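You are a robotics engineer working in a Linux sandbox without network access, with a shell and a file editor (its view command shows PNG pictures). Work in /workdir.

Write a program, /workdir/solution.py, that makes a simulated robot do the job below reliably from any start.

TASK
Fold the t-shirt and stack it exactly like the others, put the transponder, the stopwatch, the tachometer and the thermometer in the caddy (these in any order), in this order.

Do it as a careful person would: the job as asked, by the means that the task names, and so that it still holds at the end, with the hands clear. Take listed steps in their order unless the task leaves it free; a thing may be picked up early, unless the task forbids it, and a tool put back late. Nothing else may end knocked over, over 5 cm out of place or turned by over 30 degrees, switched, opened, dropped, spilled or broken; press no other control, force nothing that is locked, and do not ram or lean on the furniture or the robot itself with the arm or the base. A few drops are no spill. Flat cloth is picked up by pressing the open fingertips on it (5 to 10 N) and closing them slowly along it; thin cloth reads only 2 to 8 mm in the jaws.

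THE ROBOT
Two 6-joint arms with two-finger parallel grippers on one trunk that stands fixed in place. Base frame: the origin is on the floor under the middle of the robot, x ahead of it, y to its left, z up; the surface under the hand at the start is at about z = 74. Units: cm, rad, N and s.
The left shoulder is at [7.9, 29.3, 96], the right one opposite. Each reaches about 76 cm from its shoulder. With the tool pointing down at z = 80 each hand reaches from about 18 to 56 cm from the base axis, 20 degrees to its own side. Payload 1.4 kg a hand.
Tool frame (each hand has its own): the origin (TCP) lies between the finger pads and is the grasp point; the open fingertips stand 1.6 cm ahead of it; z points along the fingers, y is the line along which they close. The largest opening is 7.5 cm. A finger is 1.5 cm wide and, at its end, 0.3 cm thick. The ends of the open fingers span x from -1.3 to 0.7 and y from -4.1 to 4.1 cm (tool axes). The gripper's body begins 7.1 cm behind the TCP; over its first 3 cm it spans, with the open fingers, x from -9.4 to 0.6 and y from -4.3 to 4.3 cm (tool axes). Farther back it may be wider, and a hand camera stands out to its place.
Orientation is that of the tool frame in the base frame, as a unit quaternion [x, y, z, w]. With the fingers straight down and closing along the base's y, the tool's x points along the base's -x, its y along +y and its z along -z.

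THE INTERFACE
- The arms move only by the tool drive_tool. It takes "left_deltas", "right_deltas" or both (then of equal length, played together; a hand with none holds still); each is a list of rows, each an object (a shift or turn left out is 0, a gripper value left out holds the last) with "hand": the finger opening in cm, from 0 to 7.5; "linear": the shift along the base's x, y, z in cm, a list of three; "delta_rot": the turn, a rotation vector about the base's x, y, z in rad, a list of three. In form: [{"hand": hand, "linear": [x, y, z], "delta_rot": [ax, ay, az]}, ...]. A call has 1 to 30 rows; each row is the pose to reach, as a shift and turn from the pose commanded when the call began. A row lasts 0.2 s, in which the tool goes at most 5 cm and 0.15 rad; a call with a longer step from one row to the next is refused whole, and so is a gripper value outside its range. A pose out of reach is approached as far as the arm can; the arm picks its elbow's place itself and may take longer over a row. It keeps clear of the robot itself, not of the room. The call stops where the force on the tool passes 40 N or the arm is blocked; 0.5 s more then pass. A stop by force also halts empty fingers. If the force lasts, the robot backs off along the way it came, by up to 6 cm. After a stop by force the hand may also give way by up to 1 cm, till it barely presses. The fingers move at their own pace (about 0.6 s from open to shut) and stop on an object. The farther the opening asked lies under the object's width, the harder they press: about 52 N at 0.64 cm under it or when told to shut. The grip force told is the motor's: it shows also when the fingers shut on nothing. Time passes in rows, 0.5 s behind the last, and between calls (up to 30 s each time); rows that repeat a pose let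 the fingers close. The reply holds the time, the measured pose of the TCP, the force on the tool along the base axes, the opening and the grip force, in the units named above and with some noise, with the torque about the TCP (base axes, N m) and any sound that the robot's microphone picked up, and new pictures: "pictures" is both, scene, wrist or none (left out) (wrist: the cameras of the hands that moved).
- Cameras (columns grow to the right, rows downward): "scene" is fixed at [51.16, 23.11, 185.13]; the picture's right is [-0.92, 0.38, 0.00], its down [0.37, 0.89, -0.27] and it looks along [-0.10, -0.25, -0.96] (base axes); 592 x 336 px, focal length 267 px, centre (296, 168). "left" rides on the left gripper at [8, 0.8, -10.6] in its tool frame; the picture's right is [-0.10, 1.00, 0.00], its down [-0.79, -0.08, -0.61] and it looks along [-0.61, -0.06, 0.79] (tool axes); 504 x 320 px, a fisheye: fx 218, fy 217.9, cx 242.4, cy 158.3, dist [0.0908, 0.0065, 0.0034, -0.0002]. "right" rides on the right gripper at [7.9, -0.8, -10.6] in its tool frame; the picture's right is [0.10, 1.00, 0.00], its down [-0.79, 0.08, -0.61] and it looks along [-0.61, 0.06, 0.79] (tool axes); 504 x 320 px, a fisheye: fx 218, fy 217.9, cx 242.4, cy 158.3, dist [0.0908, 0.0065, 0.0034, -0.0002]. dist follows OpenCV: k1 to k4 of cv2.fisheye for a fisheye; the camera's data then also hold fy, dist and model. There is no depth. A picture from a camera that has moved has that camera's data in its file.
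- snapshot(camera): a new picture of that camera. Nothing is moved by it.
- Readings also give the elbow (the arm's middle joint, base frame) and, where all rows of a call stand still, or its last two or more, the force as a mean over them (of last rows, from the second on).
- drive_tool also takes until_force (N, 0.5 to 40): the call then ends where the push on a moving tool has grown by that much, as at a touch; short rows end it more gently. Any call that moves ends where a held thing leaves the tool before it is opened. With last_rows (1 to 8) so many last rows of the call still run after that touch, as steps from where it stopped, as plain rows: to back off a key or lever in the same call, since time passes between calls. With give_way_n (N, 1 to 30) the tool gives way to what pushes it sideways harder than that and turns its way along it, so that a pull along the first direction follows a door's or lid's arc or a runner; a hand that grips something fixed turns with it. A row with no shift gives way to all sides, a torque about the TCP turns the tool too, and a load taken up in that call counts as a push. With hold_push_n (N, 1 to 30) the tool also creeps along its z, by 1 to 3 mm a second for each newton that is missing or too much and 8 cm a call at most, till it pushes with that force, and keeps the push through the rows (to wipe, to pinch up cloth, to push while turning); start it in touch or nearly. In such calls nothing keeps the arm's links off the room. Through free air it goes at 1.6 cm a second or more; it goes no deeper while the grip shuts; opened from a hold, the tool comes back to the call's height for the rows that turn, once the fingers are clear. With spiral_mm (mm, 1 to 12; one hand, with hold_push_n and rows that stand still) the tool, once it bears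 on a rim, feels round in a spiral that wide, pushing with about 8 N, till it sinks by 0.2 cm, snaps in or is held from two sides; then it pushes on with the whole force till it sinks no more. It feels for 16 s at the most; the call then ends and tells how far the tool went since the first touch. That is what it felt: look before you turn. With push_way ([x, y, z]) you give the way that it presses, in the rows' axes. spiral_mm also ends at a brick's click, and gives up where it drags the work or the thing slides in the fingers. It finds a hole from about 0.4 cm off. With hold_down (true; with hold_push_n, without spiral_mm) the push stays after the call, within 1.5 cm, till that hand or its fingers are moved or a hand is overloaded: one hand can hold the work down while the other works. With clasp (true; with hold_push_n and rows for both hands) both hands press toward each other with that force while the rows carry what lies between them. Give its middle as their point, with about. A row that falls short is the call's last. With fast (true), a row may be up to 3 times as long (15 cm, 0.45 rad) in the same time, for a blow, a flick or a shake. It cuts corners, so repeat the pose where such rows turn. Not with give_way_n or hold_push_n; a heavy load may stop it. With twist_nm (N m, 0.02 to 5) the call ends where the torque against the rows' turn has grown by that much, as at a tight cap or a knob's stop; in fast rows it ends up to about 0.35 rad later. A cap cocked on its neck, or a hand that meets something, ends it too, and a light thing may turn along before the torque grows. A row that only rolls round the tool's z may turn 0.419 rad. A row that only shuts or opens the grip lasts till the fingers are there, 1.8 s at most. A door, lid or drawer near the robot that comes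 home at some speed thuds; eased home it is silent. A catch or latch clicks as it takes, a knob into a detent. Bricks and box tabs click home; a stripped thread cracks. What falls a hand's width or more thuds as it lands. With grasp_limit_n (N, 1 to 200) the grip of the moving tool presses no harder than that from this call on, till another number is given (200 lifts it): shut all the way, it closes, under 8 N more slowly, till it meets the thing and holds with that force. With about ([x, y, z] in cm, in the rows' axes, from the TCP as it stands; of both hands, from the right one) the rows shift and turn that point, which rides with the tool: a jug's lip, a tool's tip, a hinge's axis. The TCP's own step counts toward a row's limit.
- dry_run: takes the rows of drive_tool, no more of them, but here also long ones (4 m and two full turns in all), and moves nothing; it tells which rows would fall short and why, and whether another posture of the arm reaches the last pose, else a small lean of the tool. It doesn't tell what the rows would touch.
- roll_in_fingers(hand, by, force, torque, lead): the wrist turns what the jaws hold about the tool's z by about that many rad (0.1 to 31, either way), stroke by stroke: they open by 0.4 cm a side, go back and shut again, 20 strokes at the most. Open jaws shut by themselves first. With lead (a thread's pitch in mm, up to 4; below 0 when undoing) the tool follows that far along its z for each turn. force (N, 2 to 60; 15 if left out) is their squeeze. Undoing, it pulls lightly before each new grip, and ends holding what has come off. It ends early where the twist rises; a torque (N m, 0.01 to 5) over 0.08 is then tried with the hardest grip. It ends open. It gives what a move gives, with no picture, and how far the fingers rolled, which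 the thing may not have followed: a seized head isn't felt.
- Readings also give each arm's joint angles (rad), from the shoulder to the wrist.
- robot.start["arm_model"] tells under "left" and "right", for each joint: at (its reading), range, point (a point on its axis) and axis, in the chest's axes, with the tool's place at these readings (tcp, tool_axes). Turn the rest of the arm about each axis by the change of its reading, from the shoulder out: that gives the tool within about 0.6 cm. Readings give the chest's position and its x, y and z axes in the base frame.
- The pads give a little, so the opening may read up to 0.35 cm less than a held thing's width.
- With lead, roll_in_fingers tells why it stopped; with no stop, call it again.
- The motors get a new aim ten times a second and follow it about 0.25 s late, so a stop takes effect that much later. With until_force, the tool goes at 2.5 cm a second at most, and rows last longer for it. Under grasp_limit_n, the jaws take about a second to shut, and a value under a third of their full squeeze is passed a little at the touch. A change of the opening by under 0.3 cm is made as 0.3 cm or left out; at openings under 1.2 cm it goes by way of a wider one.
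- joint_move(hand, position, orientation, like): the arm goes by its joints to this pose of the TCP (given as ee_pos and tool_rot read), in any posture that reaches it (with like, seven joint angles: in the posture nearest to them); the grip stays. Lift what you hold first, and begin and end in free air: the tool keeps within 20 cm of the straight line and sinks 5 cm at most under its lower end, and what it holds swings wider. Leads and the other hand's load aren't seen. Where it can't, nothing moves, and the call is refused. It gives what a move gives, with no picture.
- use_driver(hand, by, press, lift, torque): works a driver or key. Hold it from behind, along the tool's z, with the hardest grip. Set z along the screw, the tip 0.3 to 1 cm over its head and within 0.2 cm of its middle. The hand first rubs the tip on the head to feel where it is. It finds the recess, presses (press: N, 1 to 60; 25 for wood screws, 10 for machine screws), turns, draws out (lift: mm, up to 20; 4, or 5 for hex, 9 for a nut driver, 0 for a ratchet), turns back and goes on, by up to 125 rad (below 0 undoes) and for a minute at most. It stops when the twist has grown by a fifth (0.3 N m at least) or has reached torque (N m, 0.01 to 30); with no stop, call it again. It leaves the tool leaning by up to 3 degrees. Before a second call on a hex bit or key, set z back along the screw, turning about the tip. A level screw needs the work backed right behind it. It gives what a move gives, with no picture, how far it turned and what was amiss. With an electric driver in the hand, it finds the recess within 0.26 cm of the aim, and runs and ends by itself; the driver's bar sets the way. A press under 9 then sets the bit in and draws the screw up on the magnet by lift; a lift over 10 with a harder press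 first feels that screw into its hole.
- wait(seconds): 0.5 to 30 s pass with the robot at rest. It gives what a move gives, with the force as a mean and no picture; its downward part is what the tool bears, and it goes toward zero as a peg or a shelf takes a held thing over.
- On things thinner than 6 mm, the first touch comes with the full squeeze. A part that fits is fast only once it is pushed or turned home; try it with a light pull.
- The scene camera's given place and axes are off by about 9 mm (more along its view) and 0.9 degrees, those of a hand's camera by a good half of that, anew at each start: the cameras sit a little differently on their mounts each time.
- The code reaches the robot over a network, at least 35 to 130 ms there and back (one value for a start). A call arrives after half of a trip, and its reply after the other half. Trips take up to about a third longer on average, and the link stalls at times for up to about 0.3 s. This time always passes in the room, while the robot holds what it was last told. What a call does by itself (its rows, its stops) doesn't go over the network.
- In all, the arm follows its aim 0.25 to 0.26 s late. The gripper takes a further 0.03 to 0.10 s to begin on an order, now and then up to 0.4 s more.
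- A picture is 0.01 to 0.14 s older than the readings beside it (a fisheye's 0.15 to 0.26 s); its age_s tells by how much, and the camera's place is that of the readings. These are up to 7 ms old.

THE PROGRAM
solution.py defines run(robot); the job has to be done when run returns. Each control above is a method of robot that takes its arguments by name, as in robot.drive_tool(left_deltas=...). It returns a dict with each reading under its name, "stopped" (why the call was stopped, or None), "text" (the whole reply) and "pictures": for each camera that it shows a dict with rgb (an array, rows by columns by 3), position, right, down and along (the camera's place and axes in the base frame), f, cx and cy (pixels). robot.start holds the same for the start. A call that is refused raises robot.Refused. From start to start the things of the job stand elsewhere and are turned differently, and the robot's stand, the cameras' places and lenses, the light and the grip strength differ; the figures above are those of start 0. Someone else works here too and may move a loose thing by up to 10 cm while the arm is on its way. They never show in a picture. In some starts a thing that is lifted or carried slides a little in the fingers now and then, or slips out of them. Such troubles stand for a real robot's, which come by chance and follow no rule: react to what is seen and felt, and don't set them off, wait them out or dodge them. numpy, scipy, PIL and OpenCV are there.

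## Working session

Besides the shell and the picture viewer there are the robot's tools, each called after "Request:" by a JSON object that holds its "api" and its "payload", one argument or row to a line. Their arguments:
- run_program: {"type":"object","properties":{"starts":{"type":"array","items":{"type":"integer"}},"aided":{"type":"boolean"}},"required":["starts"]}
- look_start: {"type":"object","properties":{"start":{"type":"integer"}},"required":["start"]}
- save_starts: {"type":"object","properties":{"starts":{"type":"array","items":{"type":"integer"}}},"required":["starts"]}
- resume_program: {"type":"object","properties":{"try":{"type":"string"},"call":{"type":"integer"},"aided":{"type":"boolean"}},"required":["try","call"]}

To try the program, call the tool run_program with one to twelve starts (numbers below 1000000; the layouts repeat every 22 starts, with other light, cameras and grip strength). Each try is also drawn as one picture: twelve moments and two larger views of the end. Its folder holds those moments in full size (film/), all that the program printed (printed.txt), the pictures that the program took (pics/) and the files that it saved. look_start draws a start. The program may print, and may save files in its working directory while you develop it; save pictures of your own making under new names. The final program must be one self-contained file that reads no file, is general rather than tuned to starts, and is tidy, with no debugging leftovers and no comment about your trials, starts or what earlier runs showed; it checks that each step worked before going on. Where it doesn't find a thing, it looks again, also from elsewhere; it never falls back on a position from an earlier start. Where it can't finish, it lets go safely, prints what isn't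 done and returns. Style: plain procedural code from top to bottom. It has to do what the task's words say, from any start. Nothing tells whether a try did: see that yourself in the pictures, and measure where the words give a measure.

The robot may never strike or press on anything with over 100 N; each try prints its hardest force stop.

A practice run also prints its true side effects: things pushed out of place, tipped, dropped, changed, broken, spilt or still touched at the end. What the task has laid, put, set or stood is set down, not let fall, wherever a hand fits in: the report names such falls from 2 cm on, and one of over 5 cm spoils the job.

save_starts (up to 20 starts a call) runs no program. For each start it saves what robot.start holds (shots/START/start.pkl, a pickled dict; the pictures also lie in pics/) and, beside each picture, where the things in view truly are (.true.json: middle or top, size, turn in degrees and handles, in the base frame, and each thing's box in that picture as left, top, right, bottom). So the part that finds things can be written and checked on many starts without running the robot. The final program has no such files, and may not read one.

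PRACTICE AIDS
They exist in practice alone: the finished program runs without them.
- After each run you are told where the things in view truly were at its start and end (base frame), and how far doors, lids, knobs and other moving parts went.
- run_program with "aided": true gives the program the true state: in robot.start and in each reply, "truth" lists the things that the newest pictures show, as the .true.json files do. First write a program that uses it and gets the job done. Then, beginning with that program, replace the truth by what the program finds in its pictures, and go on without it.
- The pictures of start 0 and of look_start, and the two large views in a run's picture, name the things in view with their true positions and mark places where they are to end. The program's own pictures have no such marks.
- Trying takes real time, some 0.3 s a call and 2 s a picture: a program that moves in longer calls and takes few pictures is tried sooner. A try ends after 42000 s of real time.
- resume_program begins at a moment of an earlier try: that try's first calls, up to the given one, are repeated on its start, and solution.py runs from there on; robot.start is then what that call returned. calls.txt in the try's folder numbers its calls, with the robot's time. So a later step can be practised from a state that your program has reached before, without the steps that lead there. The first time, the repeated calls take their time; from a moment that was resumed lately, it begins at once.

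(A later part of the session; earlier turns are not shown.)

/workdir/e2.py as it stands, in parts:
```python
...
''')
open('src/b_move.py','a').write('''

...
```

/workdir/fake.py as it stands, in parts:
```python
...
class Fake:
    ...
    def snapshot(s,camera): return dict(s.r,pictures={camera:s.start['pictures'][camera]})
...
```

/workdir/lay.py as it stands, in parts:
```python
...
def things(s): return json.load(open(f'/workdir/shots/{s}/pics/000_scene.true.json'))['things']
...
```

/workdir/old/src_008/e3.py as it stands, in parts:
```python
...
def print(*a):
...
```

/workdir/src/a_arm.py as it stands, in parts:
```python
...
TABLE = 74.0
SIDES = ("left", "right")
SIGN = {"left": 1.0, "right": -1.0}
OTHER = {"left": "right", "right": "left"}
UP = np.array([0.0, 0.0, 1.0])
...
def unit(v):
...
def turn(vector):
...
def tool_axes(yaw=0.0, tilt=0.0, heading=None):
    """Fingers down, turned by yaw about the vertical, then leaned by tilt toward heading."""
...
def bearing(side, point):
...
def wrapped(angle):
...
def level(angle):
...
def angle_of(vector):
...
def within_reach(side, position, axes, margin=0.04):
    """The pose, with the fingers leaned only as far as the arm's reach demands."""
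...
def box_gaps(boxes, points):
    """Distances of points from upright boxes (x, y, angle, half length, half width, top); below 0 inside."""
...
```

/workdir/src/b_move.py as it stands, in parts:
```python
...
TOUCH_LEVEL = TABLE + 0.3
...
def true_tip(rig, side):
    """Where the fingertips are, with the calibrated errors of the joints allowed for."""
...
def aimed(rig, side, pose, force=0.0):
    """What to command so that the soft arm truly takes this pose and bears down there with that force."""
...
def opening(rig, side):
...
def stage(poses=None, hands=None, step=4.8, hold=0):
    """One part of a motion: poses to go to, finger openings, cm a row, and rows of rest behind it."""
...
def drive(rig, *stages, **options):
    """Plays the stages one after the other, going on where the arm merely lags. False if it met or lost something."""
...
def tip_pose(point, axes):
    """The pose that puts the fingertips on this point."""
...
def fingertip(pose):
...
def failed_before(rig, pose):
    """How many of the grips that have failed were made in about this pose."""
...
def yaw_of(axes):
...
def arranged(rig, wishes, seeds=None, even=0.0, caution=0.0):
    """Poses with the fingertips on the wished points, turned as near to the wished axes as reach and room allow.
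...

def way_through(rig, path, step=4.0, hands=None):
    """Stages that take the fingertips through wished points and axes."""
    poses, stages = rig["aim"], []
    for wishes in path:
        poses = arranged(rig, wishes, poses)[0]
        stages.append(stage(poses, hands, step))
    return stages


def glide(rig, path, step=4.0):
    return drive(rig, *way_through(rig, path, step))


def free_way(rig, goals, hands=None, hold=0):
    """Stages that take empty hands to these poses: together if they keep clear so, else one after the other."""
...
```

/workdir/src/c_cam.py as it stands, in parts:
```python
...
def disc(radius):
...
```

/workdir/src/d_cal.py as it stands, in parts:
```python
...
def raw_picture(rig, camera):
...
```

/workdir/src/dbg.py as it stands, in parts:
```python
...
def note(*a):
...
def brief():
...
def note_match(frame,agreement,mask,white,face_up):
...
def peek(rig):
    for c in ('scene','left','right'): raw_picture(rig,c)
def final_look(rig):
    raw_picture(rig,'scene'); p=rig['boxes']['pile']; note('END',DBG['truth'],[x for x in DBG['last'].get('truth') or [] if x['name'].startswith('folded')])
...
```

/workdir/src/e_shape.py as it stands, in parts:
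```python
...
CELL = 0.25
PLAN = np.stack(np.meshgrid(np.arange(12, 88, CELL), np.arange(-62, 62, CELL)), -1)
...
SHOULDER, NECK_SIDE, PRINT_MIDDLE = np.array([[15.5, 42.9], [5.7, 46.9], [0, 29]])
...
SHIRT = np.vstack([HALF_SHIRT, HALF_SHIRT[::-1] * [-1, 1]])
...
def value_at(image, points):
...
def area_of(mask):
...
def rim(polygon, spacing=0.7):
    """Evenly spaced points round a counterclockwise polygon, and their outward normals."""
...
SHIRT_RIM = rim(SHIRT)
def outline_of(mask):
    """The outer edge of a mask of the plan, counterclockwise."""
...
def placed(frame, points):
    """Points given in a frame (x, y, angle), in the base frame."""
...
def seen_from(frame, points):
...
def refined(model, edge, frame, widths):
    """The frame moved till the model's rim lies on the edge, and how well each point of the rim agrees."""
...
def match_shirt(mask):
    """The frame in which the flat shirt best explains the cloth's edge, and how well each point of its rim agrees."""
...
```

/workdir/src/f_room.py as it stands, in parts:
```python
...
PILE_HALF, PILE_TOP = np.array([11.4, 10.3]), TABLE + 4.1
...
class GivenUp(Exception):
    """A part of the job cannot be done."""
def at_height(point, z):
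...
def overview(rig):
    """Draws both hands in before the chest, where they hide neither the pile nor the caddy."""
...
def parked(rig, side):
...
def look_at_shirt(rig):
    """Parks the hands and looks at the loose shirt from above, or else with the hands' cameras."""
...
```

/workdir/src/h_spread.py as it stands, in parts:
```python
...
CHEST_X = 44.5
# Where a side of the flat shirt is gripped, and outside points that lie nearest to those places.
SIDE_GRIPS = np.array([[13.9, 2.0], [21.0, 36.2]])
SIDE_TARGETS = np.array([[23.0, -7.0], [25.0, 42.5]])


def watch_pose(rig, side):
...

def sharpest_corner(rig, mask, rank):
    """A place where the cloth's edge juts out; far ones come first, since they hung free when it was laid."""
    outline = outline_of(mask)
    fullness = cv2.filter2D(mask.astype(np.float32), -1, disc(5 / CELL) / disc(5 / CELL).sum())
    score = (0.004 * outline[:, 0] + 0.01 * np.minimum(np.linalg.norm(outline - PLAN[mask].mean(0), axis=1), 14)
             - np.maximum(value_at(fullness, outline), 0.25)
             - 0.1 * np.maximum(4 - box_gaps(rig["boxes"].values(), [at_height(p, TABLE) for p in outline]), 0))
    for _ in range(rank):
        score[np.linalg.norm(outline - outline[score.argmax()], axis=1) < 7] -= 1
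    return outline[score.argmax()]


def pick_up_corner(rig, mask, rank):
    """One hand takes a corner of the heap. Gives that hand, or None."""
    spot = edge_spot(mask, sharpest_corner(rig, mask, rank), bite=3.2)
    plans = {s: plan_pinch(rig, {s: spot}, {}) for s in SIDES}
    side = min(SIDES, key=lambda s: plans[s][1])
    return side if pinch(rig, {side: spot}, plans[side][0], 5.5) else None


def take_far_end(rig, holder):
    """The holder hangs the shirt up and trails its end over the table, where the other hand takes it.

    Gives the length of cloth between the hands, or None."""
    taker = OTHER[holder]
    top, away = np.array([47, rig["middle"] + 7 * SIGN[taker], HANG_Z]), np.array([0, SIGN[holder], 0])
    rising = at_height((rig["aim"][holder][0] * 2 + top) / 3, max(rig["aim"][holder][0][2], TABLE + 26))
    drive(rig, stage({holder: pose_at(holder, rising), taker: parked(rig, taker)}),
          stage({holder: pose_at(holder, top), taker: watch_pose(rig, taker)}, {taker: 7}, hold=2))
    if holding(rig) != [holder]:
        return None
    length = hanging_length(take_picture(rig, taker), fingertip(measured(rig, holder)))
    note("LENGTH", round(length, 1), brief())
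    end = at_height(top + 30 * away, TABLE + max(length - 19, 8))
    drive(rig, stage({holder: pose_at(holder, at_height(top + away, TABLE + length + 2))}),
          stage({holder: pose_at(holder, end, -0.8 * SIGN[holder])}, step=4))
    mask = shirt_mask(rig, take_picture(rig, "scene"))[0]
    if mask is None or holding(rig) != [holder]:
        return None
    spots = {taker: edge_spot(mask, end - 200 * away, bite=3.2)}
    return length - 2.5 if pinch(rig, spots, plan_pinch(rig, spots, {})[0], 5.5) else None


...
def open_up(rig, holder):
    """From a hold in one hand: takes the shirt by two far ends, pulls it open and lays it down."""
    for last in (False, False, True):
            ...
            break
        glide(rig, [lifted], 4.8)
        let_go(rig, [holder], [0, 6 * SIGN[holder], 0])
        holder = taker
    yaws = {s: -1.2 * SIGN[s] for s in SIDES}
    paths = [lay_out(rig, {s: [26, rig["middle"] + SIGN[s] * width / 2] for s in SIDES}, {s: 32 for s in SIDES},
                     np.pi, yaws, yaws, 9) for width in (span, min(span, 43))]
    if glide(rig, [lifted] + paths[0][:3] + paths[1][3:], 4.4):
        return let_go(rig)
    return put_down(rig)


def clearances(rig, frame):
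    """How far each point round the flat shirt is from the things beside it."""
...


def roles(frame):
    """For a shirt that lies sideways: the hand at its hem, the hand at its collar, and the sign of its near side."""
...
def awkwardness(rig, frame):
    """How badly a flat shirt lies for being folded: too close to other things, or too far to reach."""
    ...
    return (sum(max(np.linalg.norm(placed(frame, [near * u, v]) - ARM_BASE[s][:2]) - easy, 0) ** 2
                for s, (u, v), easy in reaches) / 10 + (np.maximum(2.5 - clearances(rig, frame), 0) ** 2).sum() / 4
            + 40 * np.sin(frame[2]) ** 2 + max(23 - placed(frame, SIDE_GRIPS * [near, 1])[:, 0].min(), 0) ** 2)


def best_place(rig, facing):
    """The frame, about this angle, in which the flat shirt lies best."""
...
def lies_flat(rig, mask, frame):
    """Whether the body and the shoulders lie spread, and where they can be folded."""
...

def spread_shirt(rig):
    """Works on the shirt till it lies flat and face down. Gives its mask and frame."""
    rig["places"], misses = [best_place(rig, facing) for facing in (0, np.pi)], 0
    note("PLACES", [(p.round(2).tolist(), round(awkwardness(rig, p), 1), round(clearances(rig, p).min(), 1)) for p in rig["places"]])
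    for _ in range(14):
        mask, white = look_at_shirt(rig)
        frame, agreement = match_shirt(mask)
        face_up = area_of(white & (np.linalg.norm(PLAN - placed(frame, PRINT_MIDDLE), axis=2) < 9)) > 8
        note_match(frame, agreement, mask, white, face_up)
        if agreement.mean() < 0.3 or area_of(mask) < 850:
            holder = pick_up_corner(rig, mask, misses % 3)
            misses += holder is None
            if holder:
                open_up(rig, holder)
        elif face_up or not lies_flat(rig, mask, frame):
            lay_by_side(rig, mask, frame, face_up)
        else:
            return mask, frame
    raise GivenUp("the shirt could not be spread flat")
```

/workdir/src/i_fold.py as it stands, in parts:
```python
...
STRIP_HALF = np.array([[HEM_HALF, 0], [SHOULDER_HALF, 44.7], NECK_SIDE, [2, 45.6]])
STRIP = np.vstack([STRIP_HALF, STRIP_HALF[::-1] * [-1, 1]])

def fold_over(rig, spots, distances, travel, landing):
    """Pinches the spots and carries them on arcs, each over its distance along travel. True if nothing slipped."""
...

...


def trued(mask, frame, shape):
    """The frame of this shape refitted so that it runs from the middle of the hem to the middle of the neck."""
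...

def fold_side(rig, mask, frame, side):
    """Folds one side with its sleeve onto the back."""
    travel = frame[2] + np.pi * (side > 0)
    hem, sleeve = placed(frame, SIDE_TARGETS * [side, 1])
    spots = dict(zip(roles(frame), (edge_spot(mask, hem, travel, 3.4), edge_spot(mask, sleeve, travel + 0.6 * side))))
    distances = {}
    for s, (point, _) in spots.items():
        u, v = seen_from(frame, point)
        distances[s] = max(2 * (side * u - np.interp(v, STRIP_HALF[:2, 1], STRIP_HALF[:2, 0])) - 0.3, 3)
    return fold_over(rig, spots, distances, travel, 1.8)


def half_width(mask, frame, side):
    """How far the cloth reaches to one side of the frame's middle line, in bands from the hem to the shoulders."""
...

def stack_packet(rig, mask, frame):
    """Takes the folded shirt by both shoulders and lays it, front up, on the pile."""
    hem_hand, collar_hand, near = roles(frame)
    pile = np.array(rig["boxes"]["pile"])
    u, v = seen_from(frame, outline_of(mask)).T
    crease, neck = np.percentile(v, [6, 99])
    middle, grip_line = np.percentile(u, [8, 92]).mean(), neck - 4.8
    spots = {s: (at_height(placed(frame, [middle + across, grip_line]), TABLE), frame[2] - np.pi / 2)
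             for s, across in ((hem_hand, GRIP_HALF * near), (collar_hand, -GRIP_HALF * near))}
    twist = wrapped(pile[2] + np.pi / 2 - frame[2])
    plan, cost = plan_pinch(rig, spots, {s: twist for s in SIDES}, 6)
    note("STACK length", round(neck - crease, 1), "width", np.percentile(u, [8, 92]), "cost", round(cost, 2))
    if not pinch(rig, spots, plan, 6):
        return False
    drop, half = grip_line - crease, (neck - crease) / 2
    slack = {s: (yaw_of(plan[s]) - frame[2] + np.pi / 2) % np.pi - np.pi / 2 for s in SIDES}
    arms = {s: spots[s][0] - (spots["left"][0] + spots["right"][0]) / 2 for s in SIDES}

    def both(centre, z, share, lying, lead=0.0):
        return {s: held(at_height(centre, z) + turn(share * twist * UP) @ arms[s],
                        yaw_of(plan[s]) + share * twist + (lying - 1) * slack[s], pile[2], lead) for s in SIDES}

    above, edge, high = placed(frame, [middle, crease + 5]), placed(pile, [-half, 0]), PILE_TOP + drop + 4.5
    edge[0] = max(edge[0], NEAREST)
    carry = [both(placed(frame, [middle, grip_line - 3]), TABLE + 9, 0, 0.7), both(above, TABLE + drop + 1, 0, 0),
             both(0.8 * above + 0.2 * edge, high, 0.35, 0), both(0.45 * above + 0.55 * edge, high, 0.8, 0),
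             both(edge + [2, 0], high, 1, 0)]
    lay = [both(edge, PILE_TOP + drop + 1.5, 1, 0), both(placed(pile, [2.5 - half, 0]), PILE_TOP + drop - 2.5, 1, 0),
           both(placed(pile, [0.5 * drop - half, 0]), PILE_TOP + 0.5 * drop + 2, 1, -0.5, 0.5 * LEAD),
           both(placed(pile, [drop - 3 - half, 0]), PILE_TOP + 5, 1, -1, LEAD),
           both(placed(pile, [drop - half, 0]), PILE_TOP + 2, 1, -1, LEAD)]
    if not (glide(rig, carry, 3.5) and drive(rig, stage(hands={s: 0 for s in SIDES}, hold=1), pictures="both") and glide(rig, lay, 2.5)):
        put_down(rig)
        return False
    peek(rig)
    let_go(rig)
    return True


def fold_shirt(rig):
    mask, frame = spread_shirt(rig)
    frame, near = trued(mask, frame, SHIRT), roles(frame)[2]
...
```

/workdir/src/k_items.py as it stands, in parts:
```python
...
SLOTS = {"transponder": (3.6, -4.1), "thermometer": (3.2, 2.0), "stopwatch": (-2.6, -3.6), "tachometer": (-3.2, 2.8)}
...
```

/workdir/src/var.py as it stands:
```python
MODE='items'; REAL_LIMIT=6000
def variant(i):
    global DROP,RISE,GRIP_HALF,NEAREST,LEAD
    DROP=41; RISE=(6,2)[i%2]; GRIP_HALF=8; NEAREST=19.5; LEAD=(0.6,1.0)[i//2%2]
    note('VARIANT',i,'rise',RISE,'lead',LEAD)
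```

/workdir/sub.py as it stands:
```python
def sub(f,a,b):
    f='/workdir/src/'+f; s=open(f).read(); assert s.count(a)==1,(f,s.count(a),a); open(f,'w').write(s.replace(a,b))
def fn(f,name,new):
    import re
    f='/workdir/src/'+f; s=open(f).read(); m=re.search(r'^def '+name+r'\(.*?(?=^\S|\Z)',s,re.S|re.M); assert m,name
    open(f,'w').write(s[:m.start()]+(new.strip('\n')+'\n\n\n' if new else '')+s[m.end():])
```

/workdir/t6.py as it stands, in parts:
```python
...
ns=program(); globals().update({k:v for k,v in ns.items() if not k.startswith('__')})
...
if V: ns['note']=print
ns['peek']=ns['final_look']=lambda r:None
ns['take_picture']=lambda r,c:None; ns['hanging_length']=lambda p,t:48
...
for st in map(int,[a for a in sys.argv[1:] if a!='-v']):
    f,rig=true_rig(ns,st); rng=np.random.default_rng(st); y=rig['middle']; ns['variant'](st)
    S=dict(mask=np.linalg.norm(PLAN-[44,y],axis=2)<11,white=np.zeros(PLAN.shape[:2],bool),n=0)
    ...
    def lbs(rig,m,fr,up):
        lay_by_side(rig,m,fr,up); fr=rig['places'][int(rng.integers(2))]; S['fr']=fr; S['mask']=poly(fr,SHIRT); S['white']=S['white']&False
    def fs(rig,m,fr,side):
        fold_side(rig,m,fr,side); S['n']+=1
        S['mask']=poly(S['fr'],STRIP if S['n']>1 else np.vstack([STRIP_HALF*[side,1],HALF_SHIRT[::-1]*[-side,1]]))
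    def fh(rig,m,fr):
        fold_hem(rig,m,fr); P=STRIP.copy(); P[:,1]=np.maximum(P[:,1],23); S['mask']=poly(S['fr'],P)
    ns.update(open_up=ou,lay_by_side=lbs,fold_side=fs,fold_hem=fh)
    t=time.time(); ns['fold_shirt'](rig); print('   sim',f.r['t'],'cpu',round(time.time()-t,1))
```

View /workdir/v/s.png

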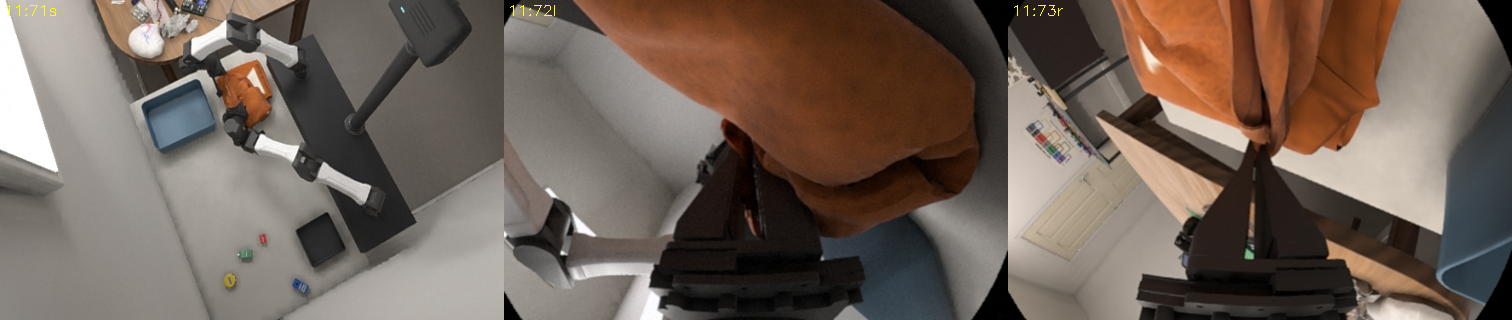

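```bash
cd /workdir; mkdir -p old/010; cp src/g_pinch.py src/h_spread.py src/i_fold.py old/010/
cat > src/g_pinch.py <<'E'

# ---------------------------------------------------------------- pinching cloth

CLOTH_IN_JAWS = 0.08
NEAREST_X = 20.5
# Kinds of pinch: how far inside the edge one finger presses, the opening, how much lower the other is, and the force.
SHEET = {"bite": 2.8, "gap": 5.2, "dip": 0.3, "force": 7}
HEAP = {"bite": 3.2, "gap": 5.8, "dip": 0.4, "force": 7}
LAYERS = {"bite": 3.8, "gap": 6.5, "dip": 0.9, "force": 8}
PACKET = {"bite": 4.6, "gap": 7.5, "dip": 1.4, "force": 8}


def table_gaps(rig, points):
    """How far points of the table are from the things that stand on it."""
    boxes = [box for name, box in rig["boxes"].items() if name != "plate"]
    return box_gaps(boxes, np.insert(np.asarray(points)[:, :2], 2, TABLE - 9, axis=1))


def edge_spot(rig, mask, target, kind, inward=None):
    """The point a bite inside the cloth's free edge where that is nearest to target, and the way inward there."""
    outline = outline_of(mask)
    crowding = np.maximum(2.2 - table_gaps(rig, outline), 0) + np.maximum(NEAREST_X - 1.5 - outline[:, 0], 0)
    point = outline[(np.linalg.norm(outline - target[:2], axis=1) + 9 * crowding).argmin()]
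    way = unit(PLAN[mask & (np.linalg.norm(PLAN - point, axis=2) < 5)].mean(0) - point)
    return clear_spot(rig, point + kind["bite"] * way, angle_of(way) if inward is None else inward, kind)


def clear_spot(rig, point, inward, kind):
    """The spot with its way inward turned till the outer finger comes down clear of other things."""
    point, angles = at_height(point, TOUCH_LEVEL), inward + 0.2 * np.arange(-7, 8)
    outer = np.array([point - kind["gap"] * level(angle) for angle in angles])
    crowding = np.maximum(2.2 - table_gaps(rig, outer), 0) + np.maximum(NEAREST_X - 3 - outer[:, 0], 0)
    return point, angles[(np.abs(angles - inward) + 2 * crowding).argmin()]


def held(point, yaw, travel=0.0, lead=0.0):
    """A wish for fingertips at the point, with the hand leaning ahead of them along the direction of travel."""
    return np.asarray(point, float), tool_axes(yaw, lead, travel + np.pi)


def plan_pinch(rig, spots, kind, turns=None):
    """Axes for pinching each hand's spot that leave its wrist room for the turn to come, and their cost."""
    def wishes(side):
        (point, inward), spin = spots[side], turns[side] if turns else 0
        for roll in wrapped(inward + np.array([0.5, -0.5]) * np.pi - bearing(side, point)):
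            wish = held(point - kind["gap"] / 2 * level(inward), roll + bearing(side, point), inward,
                        -kind["dip"] / kind["gap"])
            yield wish, (max(abs(roll) - 1.7, 0) ** 2 + 0.5 * max(abs(roll + spin) - 1.7, 0) ** 2 + 0.03 * roll ** 2
                         + failed_before(rig, (point, wish[1])))

    best = (None, np.inf)
    for choice in sorted(itertools.product(*map(wishes, spots)), key=lambda choice: sum(c[1] for c in choice)):
        strain = sum(c[1] for c in choice)
        if strain + 0.15 < best[1]:
            poses, cost = arranged(rig, {s: c[0] for s, c in zip(spots, choice)}, even=7)
            best = min(best, ({s: poses[s][1] for s in spots}, strain + cost), key=lambda plan: plan[1])
    return best


def holding(rig):
    return [s for s in SIDES if s in rig["shut on cloth"] and opening(rig, s) > CLOTH_IN_JAWS]


def let_go(rig, ways):
    """Opens the fingers, strokes the edge that they held along each hand's way, and takes them up."""
    rig["shut on cloth"] -= set(ways)
    ends = {}
    for s, way in ways.items():
        tip = true_tip(rig, s)
        end = np.maximum(tip + way + 2 * UP, [min(tip[0], NEAREST_X), -np.inf, 0])
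        ends[s] = end + max(3.5 - box_gaps(rig["boxes"].values(), [end])[0], 0) * UP
    path = [{s: (ends[s], rig["aim"][s][1]) for s in ways},
            {s: (np.maximum(ends[s] + 8 * UP, [NEAREST_X + 1, -np.inf, 0]), rig["aim"][s][1]) for s in ways}]
    drive(rig, stage(hands={s: 3.5 for s in ways}), *way_through(rig, path[:1], 2.2), *way_through(rig, path[1:], 4.5))


def pinch(rig, spots, plan, kind):
    """Presses one fingertip on each spot and draws the other toward it from outside. True if all hands hold cloth."""
    def at(height, width, force=0.0):
        poses = {}
        for s in sides:
            (point, inward), closing = spots[s], plan[s][:, 1] * np.sign(plan[s][:, 1] @ level(spots[s][1]))
            point = (point + deeper * level(inward) - closing * [1, 1, 0] * width / 2
                     + (height + abs(closing[2]) * width / 2) * UP)
            poses[s] = aimed(rig, s, within_reach(s, *tip_pose(point, plan[s])), force)
        return poses, {s: width for s in sides}

    note("PINCH", {s: (spots[s][0][:2], round(spots[s][1], 2), plan[s][:, 2].round(2).tolist(), round(yaw_of(plan[s]), 2)) for s in spots})
    sides, gap, deeper = list(spots), kind["gap"], 0
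    approach = free_way(rig, *at(11, gap))
    for deeper in (0, 1.3):
        force = kind["force"] + 2 * deeper
        if not (drive(rig, *approach, stage(*at(3, gap), step=2), stage(*at(0, gap, force), step=1.2))
                and all(true_tip(rig, s)[2] < spots[s][0][2] + 2.3 + kind["dip"] / 2 for s in sides)
                and drive(rig, *[stage(*at(0, width, force)) for width in np.linspace(gap, 0, int(gap / 1.2) + 1)[1:]],
                          stage(hands={s: 0 for s in sides}))):
            break
        rig["shut on cloth"] |= set(sides)
        sides, approach = [s for s in spots if s not in holding(rig)], []
        if not sides:
            return True
    rig["failed grips"] += [(spots[s][0], plan[s]) for s in sides]
    let_go(rig, {s: -3 * level(spots[s][1]) for s in spots})
    return False


def put_down(rig):
    """After a slip or a stop: lowers into the free space whatever the hands still hold up, and lets go."""
    sides = [s for s in holding(rig) if true_tip(rig, s)[2] > TABLE + 12]
    if len(sides) == 1:
        let_go(rig, {OTHER[sides[0]]: 0})
        drive(rig, stage({OTHER[sides[0]]: parked(rig, OTHER[sides[0]])}))
    if sides:
        across = {s: rig["middle"] + 10 * SIGN[s] * (len(sides) - 1) for s in sides}
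        glide(rig, [{s: held([x, across[s], z], bearing(s, [x, across[s]])) for s in sides}
                    for x, z in ((52, max(true_tip(rig, sides[0])[2], TABLE + 30)), (32, TABLE + 5))], 4.8)
    let_go(rig, dict.fromkeys(sides or SIDES, 0))

E
cat > /tmp/p5.py <<'E'
import sys; sys.path.insert(0,'/workdir')
from sub import *
sub('b_move.py','stages.append(stage(poses, hands, step))','stages.append(stage({s: aimed(rig, s, pose) for s, pose in poses.items()}, step=step))')
sub('b_move.py','def way_through(rig, path, step=4.0, hands=None):','def way_through(rig, path, steps):')
sub('b_move.py','''    for wishes in path:
        poses = arranged''','''    for wishes, step in zip(path, np.broadcast_to(steps, len(path))):
        poses = arranged''')
sub('b_move.py','''def glide(rig, path, step=4.0):
    return drive(rig, *way_through(rig, path, step))''','''def glide(rig, path, steps=4.0):
    return drive(rig, *way_through(rig, path, steps))''')
sub('b_move.py','''through wished points and axes."""''','''through wished points and axes, at so many cm a row."""''')
sub('g_pinch.py','*way_through(rig, path[:1], 2.2), *way_through(rig, path[1:], 4.5))','*way_through(rig, path, (2.2, 4.5)))')
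sub('h_spread.py','''# Where a side of the flat shirt is gripped, and outside points that lie nearest to those places.
SIDE_GRIPS = np.array([[13.9, 2.0], [21.0, 36.2]])
SIDE_TARGETS = np.array([[23.0, -7.0], [25.0, 42.5]])
''','''# Where a side of the flat shirt is gripped, and outside points that lie nearest to those places.
SIDE_GRIPS = np.array([[13.9, 2.0], [21.0, 36.2]])
SIDE_TARGETS = np.array([[23.0, -7.0], [25.0, 42.5]])
SIDE_DROPS = (30.5, 36.5)
''')
fn('h_spread.py','sharpest_corner','''
def corners_of(rig, mask):
    """Places where the cloth's edge juts out, and how sharply; far ones count more, as they hung free when it was laid."""
    outline, corners = outline_of(mask), []
    fullness = cv2.filter2D(mask.astype(np.float32), -1, disc(5 / CELL) / disc(5 / CELL).sum())
    score = (0.004 * np.minimum(outline[:, 0], 62) - np.maximum(value_at(fullness, outline), 0.25)
             + 0.01 * np.minimum(np.linalg.norm(outline - PLAN[mask].mean(0), axis=1), 14)
             - 0.1 * np.maximum(4 - table_gaps(rig, outline), 0))
    for point, _ in rig["failed grips"][-6:]:
        score[np.linalg.norm(outline - point[:2], axis=1) < 6] -= 0.15
    for _ in range(6):
        corners.append((outline[score.argmax()], score.max()))
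        score[np.linalg.norm(outline - corners[-1][0], axis=1) < 7] -= 1
    return corners
''')
fn('h_spread.py','pick_up_corner','''
def pick_up_corner(rig, mask):
    """One hand takes a corner of the heap. Gives that hand, or None."""
    for corner, _ in corners_of(rig, mask):
        spot = edge_spot(rig, mask, corner, HEAP)
        plans = {s: plan_pinch(rig, {s: spot}, HEAP) for s in SIDES}
        side = min(SIDES, key=lambda s: plans[s][1])
        if plans[side][1] < 2:
            break
    return side if pinch(rig, {side: spot}, plans[side][0], HEAP) else None
''')
sub('h_spread.py','''    spots = {taker: edge_spot(mask, end - 200 * away, bite=3.2)}
    return length - 2.5 if pinch(rig, spots, plan_pinch(rig, spots, {})[0], 5.5) else None''','''    spots = {taker: edge_spot(rig, mask, end - 200 * away, HEAP)}
    return length - 2.5 if pinch(rig, spots, plan_pinch(rig, spots, HEAP)[0], HEAP) else None''')
fn('h_spread.py','lay_out','''
def lay_out(ends, drops, travel, yaws, final_yaws):
    """The path on which the hanging shirt is trailed onto the table, till the fingertips are at their ends."""
    path = []
    for share, back, up, lead in ((1, 14, 12, 0), (1, 6, 1, 0), (0.5, 1, 0, 0.2), (0, 5, 5.5, 0.4), (0, 0, 2.2, 0.5)):
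        path.append({})
        for s in SIDES:
            point = at_height(ends[s], TABLE + share * drops[s] + up) - (share * drops[s] + back) * level(travel)
            point[0] = np.clip(point[0], NEAREST_X, 70)
            path[-1][s] = held(point, yaws[s] if share else final_yaws[s], travel, lead)
    return path
''')
sub('h_spread.py','let_go(rig, [holder], [0, 6 * SIGN[holder], 0])','let_go(rig, {holder: [0, 6 * SIGN[holder], 0]})')
sub('h_spread.py','''    paths = [lay_out(rig, {s: [26, rig["middle"] + SIGN[s] * width / 2] for s in SIDES}, {s: 32 for s in SIDES},
                     np.pi, yaws, yaws, 9) for width in (span, min(span, 43))]
    if glide(rig, [lifted] + paths[0][:3] + paths[1][3:], 4.4):
        return let_go(rig)
''','''    paths = [lay_out({s: [27, rig["middle"] + SIGN[s] * width / 2] for s in SIDES}, dict.fromkeys(SIDES, 24),
                     np.pi, yaws, yaws) for width in (span, min(span, 43))]
    if glide(rig, [lifted] + paths[0][:3] + paths[1][3:], 4.4):
        return let_go(rig, dict.fromkeys(SIDES, 5 * level(np.pi)))
''')
fn('h_spread.py','clearances','')
sub('h_spread.py','''for s, (u, v), easy in reaches) / 10 + (np.maximum(2.5 - clearances(rig, frame), 0) ** 2).sum() / 4
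''','''for s, (u, v), easy in reaches) / 10
            + (np.maximum(2.5 - table_gaps(rig, placed(frame, SHIRT_RIM[0][::3])), 0) ** 2).sum() / 4
''')
fn('h_spread.py','lay_by_side','''
def relay(rig, options):
    """Takes the shirt at two spots, hangs it up and lays it down again, in the best of these ways. True if it did.

    A way is its cost, each hand's spot, end and length of hanging cloth, the direction of travel, and if it turns over."""
    best = (np.inf,)
    for cost, spots, ends, *rest in sorted(options, key=lambda option: option[0])[:4]:
        twist = wrapped(angle_of(ends["left"] - ends["right"]) - angle_of(spots["left"][0] - spots["right"][0]))
        cost += 0.2 * twist ** 2 + 9 * max(abs(twist) - 2.1, 0)
        if cost < min(best[0], 9):
            plan, strain = plan_pinch(rig, spots, SHEET, dict.fromkeys(SIDES, twist))
            note("SIDE option", round(cost, 2), "twist", round(twist, 2), "travel", round(rest[1], 2), "plan", round(strain, 2))
            if strain < 3.5 and cost + strain < best[0]:
                best = (cost + strain, plan, twist, spots, ends, *rest)
    if len(best) == 1:
        return False
    _, plan, twist, spots, ends, drops, travel, over = best
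    if pinch(rig, spots, plan, SHEET):
        slack = {s: (yaw_of(plan[s]) + twist - travel) % np.pi - np.pi / 2 for s in SIDES}
        yaws = {s: yaw_of(plan[s]) + twist - slack[s] for s in SIDES}
        path = lay_out(ends, drops, travel, yaws, {s: yaws[s] + slack[s] * (1 - 2 * over) for s in SIDES})
        start, top = (np.mean([points[s][0] for s in SIDES], 0) for points in (spots, path[0]))
        lift = []
        for share, height in ((0.02, 0.15), (0.3, 0.5), (0.75, 0.95)):
            arms = {s: (1 - height) * turn(share * twist * UP) @ (spots[s][0] - start)
                    + height * turn((share - 1) * twist * UP) @ (path[0][s][0] - top) for s in SIDES}
            lift.append({s: held(start + [share, share, height] * (top - start) + arms[s],
                                 yaw_of(plan[s]) + share * (twist - slack[s])) for s in SIDES})
        if glide(rig, lift + path, (4, 4.8, 4.8, 2.2, 3, 4.4, 4, 2)):
            let_go(rig, dict.fromkeys(SIDES, 5.5 * level(travel)))
        else:
            put_down(rig)
        rig["last held"] = list(ends.values())
    return True


def side_spots(rig, mask, frame, side):
    """The spots at the hem corner and the sleeve on one side of the shirt, and how cleanly these two lie."""
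    edge, spots, clean = rim(outline_of(mask)), [], []
    for grip, target in zip(SIDE_GRIPS * [side, 1], SIDE_TARGETS * [side, 1]):
        part = np.linalg.norm(SHIRT_RIM[0] - grip, axis=1) < 12
        local, weight = refined([a[part] for a in SHIRT_RIM], edge, frame, (3, 2, 1.5, 1, 1))
        spots.append(edge_spot(rig, mask, placed(local if weight.mean() > 0.7 else frame, target), SHEET))
        clean.append(weight.mean() - 0.04 * np.linalg.norm(spots[-1][0][:2] - placed(frame, grip)))
    return spots, clean


def lay_by_side(rig, mask, frame, face_up):
    """Takes a hem corner and the sleeve above it, and lays the shirt down sideways with its front below."""
    options = []
    for side, goal in itertools.product((1, -1), rig["places"]):
        hands, laid_side = roles(goal)[:2], -side if face_up else side
        spots, clean = side_spots(rig, mask, frame, side)
        ends = placed(goal, SIDE_GRIPS * [laid_side, 1])
        span = np.linalg.norm(ends[1] - ends[0])
        slack = span - np.clip(np.linalg.norm(spots[1][0] - spots[0][0]) + 1, span - 4, span) + SLACK
        ends += np.outer([0.5, -0.5], unit(ends[1] - ends[0])) * slack
        again = sum(np.linalg.norm(point[:2] - last) < 7 for point, _ in spots for last in rig["last held"])
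        note("CLEAN", side, np.round(clean, 2).tolist(), again)
        options.append((2.5 * (2 - sum(clean)) + 0.35 * again + 0.05 * awkwardness(rig, goal), dict(zip(hands, spots)),
                        dict(zip(hands, ends)), dict(zip(hands, SIDE_DROPS)), goal[2] + np.pi * (laid_side < 0), face_up))
    return relay(rig, options)


def lay_by_corners(rig, mask):
    """Takes two corners of the half open shirt that may be the ends of one of its sides, and lays it down by them."""
    options = []
    for (a, sharp_a), (b, sharp_b) in itertools.combinations(corners_of(rig, mask), 2):
        spots = dict(zip(SIDES, (edge_spot(rig, mask, point, SHEET) for point in sorted((a, b), key=lambda p: -p[1]))))
        span = np.linalg.norm(spots["left"][0] - spots["right"][0])
        if 24 < span < 42:
            ends = {s: np.array([26, rig["middle"] + SIGN[s] * span / 2]) for s in SIDES}
            options.append((2 - 10 * (sharp_a + sharp_b) + 0.08 * abs(span - 34), spots, ends,
                            dict.fromkeys(SIDES, 34), np.pi, False))
    return relay(rig, options)
''')
fn('h_spread.py','spread_shirt','''
def spread_shirt(rig):
    """Works on the shirt till it lies flat and face down. Gives its mask and frame."""
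    rig["places"], rig["last held"], guessed = [best_place(rig, facing) for facing in (0, np.pi)], [], False
    note("PLACES", [(p.round(2).tolist(), round(awkwardness(rig, p), 1)) for p in rig["places"]])
    for _ in range(16):
        mask, white = look_at_shirt(rig)
        frame, agreement = match_shirt(mask)
        face_up = area_of(white & (np.linalg.norm(PLAN - placed(frame, PRINT_MIDDLE), axis=2) < 9)) > 8
        note_match(frame, agreement, mask, white, face_up)
        if not face_up and lies_flat(rig, mask, frame):
            return mask, frame
        if agreement.mean() > 0.3 and area_of(mask) > 920 and lay_by_side(rig, mask, frame, face_up):
            continue
        guessed = area_of(mask) > 650 and not guessed and lay_by_corners(rig, mask)
        if not guessed and (holder := pick_up_corner(rig, mask)):
            open_up(rig, holder)
    raise GivenUp("the shirt could not be spread flat")
''')
fn('i_fold.py','fold_over','''
def fold_over(rig, spots, ends, kind, landing):
    """Pinches the spots and carries them over on arcs to their ends. True if nothing slipped."""
    def mirrored(yaw):
        return -2 * ((yaw - travel) % np.pi - np.pi / 2)

    ways = {s: at_height(ends[s], TOUCH_LEVEL) - spots[s][0] for s in spots}
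    travel = angle_of(sum(ways.values()))
    plan, cost = plan_pinch(rig, spots, kind, {s: mirrored(spots[s][1] + np.pi / 2) for s in spots})
    note("FOLD", {s: w[:2] for s, w in ways.items()}, "cost", round(cost, 2))
    if not pinch(rig, spots, plan, kind):
        return False
    path = [{s: held(spots[s][0] + (1 - np.cos(np.pi * t)) / 2 * way
                     + (0.41 * np.sin(np.pi * t) * np.linalg.norm(way) + landing * np.sqrt(t)) * UP,
                     yaw_of(plan[s]) + t * mirrored(yaw_of(plan[s])), travel, 0.6 * t) for s, way in ways.items()}
            for t in np.linspace(0, 1, 7)[1:]]
    done = glide(rig, path, (3, 4, 4, 4, 4, 2.5))
    note("LANDED", {s: true_tip(rig, s) - path[-1][s][0] for s in spots})
    let_go(rig, dict.fromkeys(spots, 5 * level(travel)))
    return done
''')
fn('i_fold.py','fold_side','''
def fold_side(rig, mask, frame, side):
    """Folds one side with its sleeve onto the back."""
    travel = frame[2] + np.pi * (side > 0)
    (hem, _), (sleeve, _) = side_spots(rig, mask, frame, side)[0]
    spots = dict(zip(roles(frame), (clear_spot(rig, hem + 0.5 * level(travel - 0.8 * side), travel, SHEET),
                                    clear_spot(rig, sleeve, travel + 0.6 * side, SHEET))))
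    ends = {}
    for s, (point, _) in spots.items():
        u, v = seen_from(frame, point)
        ends[s] = point + max(2 * (side * u - np.interp(v, STRIP_HALF[:2, 1], STRIP_HALF[:2, 0])) - 0.8, 3) * level(travel)
    return fold_over(rig, spots, ends, SHEET, 1.8)
''')
fn('i_fold.py','fold_hem','''
def corner_spot(rig, mask, frame, side, end, kind):
    """The spot for pinching a corner of the folded shirt along its diagonal."""
    points = seen_from(frame, outline_of(mask)) * [side, end]
    tip = points[points.sum(1).argmax()]
    corner = points[np.linalg.norm(points - tip, axis=1) < 5].max(0)
    corner -= (corner.sum() - tip.sum()) / 2 + kind["bite"] / np.sqrt(2)
    return clear_spot(rig, placed(frame, corner * [side, end]), frame[2] + angle_of([-side, -end]), kind)


def fold_hem(rig, mask, frame):
    """Folds the hem up onto the shoulders."""
    hem_hand, collar_hand, near = roles(frame)
    spots, ends = {}, {}
    for s, side in ((collar_hand, near), (hem_hand, -near)):
        spots[s] = corner_spot(rig, mask, frame, side, -1, LAYERS)
        ends[s] = placed(frame, seen_from(frame, spots[s][0]) * [1, 0] + [0.4 * side, 41.6])
    return fold_over(rig, spots, ends, LAYERS, 2.8)
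''')
fn('i_fold.py','stack_packet','''
def stack_packet(rig, mask, frame):
    """Takes the folded shirt by two corners, lets it hang, and trails it onto the pile with its front up."""
    pile = np.array(rig["boxes"]["pile"])
    u, v = seen_from(frame, outline_of(mask)).T
    crease, neck = np.percentile(v, [6, 99])
    centre, half = np.array([np.percentile(u, [8, 92]).mean(), (crease + neck) / 2]), (neck - crease) / 2
    spots = {s: corner_spot(rig, mask, frame, SIGN[s], END, PACKET) for s in SIDES}
    twist, travel = wrapped(pile[2] + np.pi / 2 - frame[2]), pile[2] + np.pi * (END < 0)
    plan, cost = plan_pinch(rig, spots, PACKET, {s: twist + END * SIGN[s] * np.pi / 4 for s in SIDES})
    note("STACK length", round(neck - crease, 1), "width", np.percentile(u, [8, 92]), "cost", round(cost, 2))
    if not pinch(rig, spots, plan, PACKET):
        return False
    grips = {s: seen_from(frame, true_tip(rig, s)) - centre for s in SIDES}
    line = (grips["left"][1] + grips["right"][1]) / 2
    drop = half + END * line
    slack = {s: (yaw_of(plan[s]) - frame[2] + np.pi / 2) % np.pi - np.pi / 2 for s in SIDES}

    def both(middle, z, share, lying, lead=0.0):
        return {s: held(at_height(placed([*middle, frame[2] + share * twist], (grips[s] - [0, line]) * [1, lying]), z),
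                        yaw_of(plan[s]) + share * twist + (max(lying, -0.4) - 1) * slack[s], travel, lead) for s in SIDES}

    def over_pile(run, height, lying):
        return both(np.maximum(placed(pile, [END * (run - half), 0]), [19.5, -np.inf]), PILE_TOP + height, 1, lying,
                    -0.7 * lying)

    above, high = placed(frame, centre + [0, line - 0.4 * END * drop]), PILE_TOP + drop + 4
    edge = np.maximum(placed(pile, [-END * half, 0]), [22, -np.inf])
    carry = [both(placed(frame, centre + [0, line - END]), TABLE + 8, 0, 0.7), both(above, TABLE + drop + 2, 0, 0),
             both(0.8 * above + 0.2 * edge, high, 0.35, 0), both(0.45 * above + 0.55 * edge, high, 0.8, 0),
             both(edge, high, 1, 0), over_pile(-4, drop + 2.5, 0)]
    lay = [over_pile(-1, drop - 1.5, 0), over_pile(0.5 * drop, 0.5 * drop + 2, -0.5), over_pile(drop - 3, 5.5, -1),
           over_pile(drop, 2.3, -1)]
    if not (glide(rig, carry, (3, 3.5, 3.5, 3.5, 3, 2)) and peek(rig) and glide(rig, lay, (2, 2.5, 2.5, 1.5))):
        put_down(rig)
        return False
    note("LANDED", {s: true_tip(rig, s) - lay[-1][s][0] for s in spots}, grips)
    peek(rig)
    let_go(rig, {s: 4 * level(pile[2] + angle_of([END, SIGN[s]])) + UP for s in SIDES})
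    return True
''')
fn('i_fold.py','fold_shirt','''
def fold_sides(rig, mask, frame):
    """Folds both sides in. Gives the mask of the strip, or None if a side has not come to lie on the back."""
    for side in np.array([-1, 1]) * roles(frame)[2]:
        for _ in range(2):
            fold_side(rig, mask, frame, side)
            mask = look_at_shirt(rig)[0]
            note("HALF", side, half_width(mask, frame, side))
            if half_width(mask, frame, side).max() < 14:
                break
        else:
            return None
    return mask


def fold_shirt(rig):
    for _ in range(4):
        mask, frame = spread_shirt(rig)
        frame = trued(mask, frame, SHIRT)
        mask = fold_sides(rig, mask, frame)
        if mask is None:
            continue
        frame = trued(mask, frame, STRIP)
        for _ in range(2):
            fold_hem(rig, mask, frame)
            mask = look_at_shirt(rig)[0]
            if area_of(mask) < 800:
                break
        for _ in range(2):
            if stack_packet(rig, mask, frame):
                overview(rig)
                return final_look(rig)
            mask = look_at_shirt(rig)[0]
    raise GivenUp("the shirt is not folded")
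''')
sub('dbg.py',"    for c in ('scene','left','right'): raw_picture(rig,c)\n","    for c in ('scene','left','right'): rig['robot'].snapshot(camera=c)\n    note('PEEK',brief()); return True\n")
open('/workdir/src/var.py','w').write('''MODE='full'; REAL_LIMIT=6500
def variant(i):
    global END,SLACK,SIDE_GRIPS,SIDE_TARGETS
    END=1 if i%3==2 else -1
    SLACK=(2.5,0.5)[i%2]
    SIDE_GRIPS=np.array([[13.9,2.0],([21.0,36.2],[18.5,37.8])[i%2]]); SIDE_TARGETS=np.array([[23.0,-7.0],([25.0,42.5],[22.5,44.1])[i%2]])
    note('VARIANT',i,'end',END,'slack',SLACK)
''')
s=open('/workdir/t6.py').read().replace("ns['peek']=ns['final_look']=lambda r:None","ns['peek']=ns['final_look']=lambda r:True").replace("S['white']=S['white']&False","S['white']=S['white']&False; return True").replace("y=rig['middle'];","y=rig['middle']; [rig['boxes'].pop(n) for n in SLOTS if rig['boxes'][n][1]<y+29];"); open('/workdir/t6.py','w').write(s)
E
python3 /tmp/p5.py; sh build.sh; timeout 550 python3 t6.py -v 0 2 2>&1 | cut -c1-220
```

```text
VARIANT 0 end -1 slack 2.5
-- 0 middle 3.1
PLACES [([44.5, -19.6, 0.0], 6.0), ([40.19, 27.03, 3.26], 5.1)]
LOOK None
MATCH [74.46, -14.84, 1.38] agree 0.1 area 379.625 white 0.0 False
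FLAT missing [899.0625, 1151.1875] outside 0.9375 awkward 315.2
PINCH {'right': (array([51.5,  1.4]), 2.94, [0.08, 0.45, -0.89], 1.28)}
LENGTH 48 None
PINCH {'left': (array([47. , 13.8]), -1.57, [-0.0, -0.07, -1.0], -0.0)}
LOOK None
MATCH [27.78, 22.4, 3.78] agree 0.97 area 1701.3125 white 0.0 False
FLAT missing [0.0, 0.0] outside 0.0 awkward 70.0
CLEAN 1 [0.83, 0.87] 0
CLEAN 1 [0.83, 0.87] 0
CLEAN -1 [0.95, 0.96] 0
CLEAN -1 [0.95, 0.96] 0
SIDE option 0.54 twist -0.52 travel 6.4 plan 4.07
SIDE option 5.44 twist 2.51 travel 3.14 plan 11.05
SIDE option 1.02 twist -0.37 travel 3.26 plan 1.13
PINCH {'left': (array([20.6, 13.7]), -0.95, [-0.45, -0.29, -0.85], 0.7), 'right': (array([ 30. , -18.7]), 0.27, [0.06, 0.02, -1.0], -4.45)}
LOOK None
MATCH [44.5, -19.57, 6.28] agree 0.99 area 1704.0625 white 0.0 False
FLAT missing [0.0, 0.0] outside 0.0 awkward 6.0
FOLD {'right': array([-7.2,  0. ]), 'left': array([-20.6,   0. ])} cost 0.52
PINCH {'right': (array([ 58.1, -17. ]), 3.14, [0.03, 0.21, -0.98], -1.81), 'left': (array([65.7, 16.5]), 3.74, [0.43, -0.49, -0.76], -0.8)}
LANDED {'right': array([-0., -0.,  0.]), 'left': array([ 0., -0.,  0.])}
LOOK None
HALF 1 [ 9.8  9.8 10.  10.3 10.3 10.5 10.7]
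FOLD {'right': array([ 7.1, -0. ]), 'left': array([20.7, -0. ])} cost 1.22
PINCH {'right': (array([ 30.9, -17. ]), -0.0, [0.06, 0.03, -1.0], -4.69), 'left': (array([23.3, 16.5]), -0.6, [-0.14, -0.23, -0.96], 1.23)}
LANDED {'right': array([0., 0., 0.]), 'left': array([ 0.,  0., -0.])}
LOOK None
HALF -1 [ 9.7  9.7 10.  10.2 10.3 10.5 10.8]
FOLD {'left': array([-0.4, 38.6]), 'right': array([ 0.4, 38.6])} cost 0.22
PINCH {'left': (array([ 37.7, -16.6]), 0.39, [0.25, -0.31, -0.92], -1.2), 'right': (array([ 51.3, -16.6]), 2.36, [0.08, 0.26, -0.96], 0.78)}
LANDED {'left': array([ 0.,  0., -0.]), 'right': array([-0., -0.,  0.])}
LOOK None
STACK length 23.7 width [-10.4  10.4] cost 0.86
PINCH {'left': (array([50.8,  7. ]), 2.36, [0.01, 0.08, -1.0], -2.54), 'right': (array([38.2,  7. ]), 0.79, [0.18, 0.24, -0.95], -1.21)}
LANDED {'left': array([-0.,  0., -0.]), 'right': array([-0.,  0.,  0.])} {'left': array([ 4.1, -7.9]), 'right': array([ -8.7, -11.6])}
   sim 131.4 cpu 6.4
VARIANT 2 end 1 slack 2.5
-- 2 middle 0.7
PLACES [([42.34, -23.46, -0.06], 2.2), ([42.34, 24.01, 3.2], 2.2)]
LOOK None
MATCH [49.83, 11.13, 3.19] agree 0.13 area 379.375 white 0.0 False
FLAT missing [801.375, 1145.0] outside 0.0 awkward 120.6
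PINCH {'right': (array([51.5, -0.9]), 2.96, [0.06, 0.4, -0.91], 1.3)}
LENGTH 48 None
PINCH {'left': (array([47. , 11.6]), -1.57, [-0.0, -0.07, -1.0], -0.0)}
LOOK None
MATCH [56.53, -18.43, 0.65] agree 0.98 area 1700.125 white 0.0 False
FLAT missing [0.0, 0.0] outside 0.0 awkward 58.0
CLEAN 1 [0.98, 0.97] 0
CLEAN 1 [0.98, 0.97] 0
CLEAN -1 [0.95, 0.58] 0
CLEAN -1 [0.95, 0.58] 0
SIDE option 0.33 twist -0.72 travel -0.06 plan 0.55
PINCH {'right': (array([66.3, -8.3]), 2.97, [0.46, 0.6, -0.66], 0.88), 'left': (array([51., 23.]), -1.47, [0.01, -0.06, -1.0], 0.1)}
LOOK None
MATCH [42.35, 23.98, 3.2] agree 0.98 area 1705.625 white 0.0 False
FLAT missing [0.0, 0.0] outside 0.0 awkward 2.2
FOLD {'left': array([-7. , -0.4]), 'right': array([-20.3,  -1.2])} cost 0.45
PINCH {'left': (array([56. , 22.4]), -3.08, [-0.04, -0.08, -1.0], -4.57), 'right': (array([ 65.5, -10.7]), -3.68, [0.44, 0.51, -0.74], 0.81)}
LANDED {'left': array([0., 0., 0.]), 'right': array([-0., -0.,  0.])}
LOOK None
HALF -1 [ 9.9 10.  10.1 10.3 10.4 10.6 10.7]
FOLD {'left': array([6.9, 0.4]), 'right': array([19.1,  1.2])} cost 0.66
PINCH {'left': (array([29. , 20.7]), 0.06, [0.06, 0.0, -1.0], -1.51), 'right': (array([ 24.1, -13.5]), 0.66, [-0.43, 0.39, -0.81], -3.95)}
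LANDED {'left': array([ 0., -0.,  0.]), 'right': array([0., 0., 0.])}
LOOK None
HALF 1 [ 9.8 10.  10.2 10.4 10.5 10.6 10.8]
FOLD {'right': array([  1.9, -38.9]), 'left': array([  2.7, -38.7])} cost 0.18
PINCH {'right': (array([35.6, 20.8]), -0.73, [0.33, 0.31, -0.89], 1.03), 'left': (array([49.4, 21.5]), -2.3, [0.13, -0.28, -0.95], -0.71)}
LANDED {'right': array([-0.,  0.,  0.]), 'left': array([-0.,  0.,  0.])}
LOOK None
STACK length 23.9 width [-10.4  10.4] cost 0.26
PINCH {'left': (array([ 38.4, -18.7]), -5.44, [0.44, -0.24, -0.87], -0.82), 'right': (array([ 51.3, -18. ]), -3.87, [0.17, 0.41, -0.89], 0.8)}
LANDED {'left': array([-0.,  0.,  0.]), 'right': array([ 0., -0.,  0.])} {'left': array([8.6, 4.4]), 'right': array([-4.1,  8.4])}
   sim 130.0 cpu 7.0
```

```bash
cd /workdir; cat > /tmp/d.py <<'E'
import sys; sys.argv=['t6.py','0']
exec(open('/workdir/t6.py').read())
for who,tr in f.rows:
    if 'stack_packet/pinch' in who:
        for s in SIDES: print(who,s,[tuple(fingertip(p).round(1)) for p in tr[s][-9:]], tr[s][-1][1][:,2])
E
timeout 200 python3 /tmp/d.py | cut -c1-330
```

```text
-- 0 middle 3.1
   sim 131.4 cpu 6.0
stack_packet/pinch left [(53.0, 3.8, 83.1), (52.9, 3.8, 82.3), (52.9, 3.8, 81.5), (52.9, 3.9, 80.7), (52.9, 3.9, 79.9), (52.9, 3.9, 79.1), (52.9, 3.9, 77.5), (52.5, 4.0, 76.5), (52.2, 4.0, 75.4)] [-0.  0. -1.]
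stack_packet/pinch right [(34.8, 5.7, 83.9), (34.8, 5.7, 83.1), (34.8, 5.7, 82.3), (34.8, 5.7, 81.5), (34.8, 5.7, 80.7), (34.8, 5.7, 79.9), (34.8, 5.7, 78.3), (34.4, 5.2, 77.2), (34.1, 4.6, 76.2)] [ 0.2  0.2 -1. ]
stack_packet/pinch left [(52.2, 4.0, 75.4), (51.8, 4.1, 74.3), (51.5, 4.2, 73.2), (51.1, 4.3, 72.2), (50.7, 4.4, 71.1)] [-0.1  0.1 -1. ]
stack_packet/pinch right [(34.1, 4.6, 76.2), (33.7, 4.1, 75.2), (33.3, 3.5, 74.1), (32.9, 3.0, 73.1), (32.5, 2.5, 72.1)] [ 0.1  0.1 -1. ]
stack_packet/pinch left [(50.7, 4.4, 71.1), (50.4, 4.9, 71.1), (50.0, 5.4, 71.1), (49.6, 5.9, 71.2), (49.3, 6.4, 71.2), (48.9, 6.9, 71.2), (48.6, 7.5, 71.2), (48.6, 7.5, 71.2)] [-0.2 -0.  -1. ]
stack_packet/pinch right [(32.5, 2.5, 72.1), (33.1, 2.7, 71.8), (33.6, 2.9, 71.6), (34.1, 3.1, 71.4), (34.7, 3.3, 71.2), (35.2, 3.5, 71.0), (35.8, 3.7, 70.8), (35.8, 3.7, 70.8)] [ 0.2  0.1 -1. ]
```

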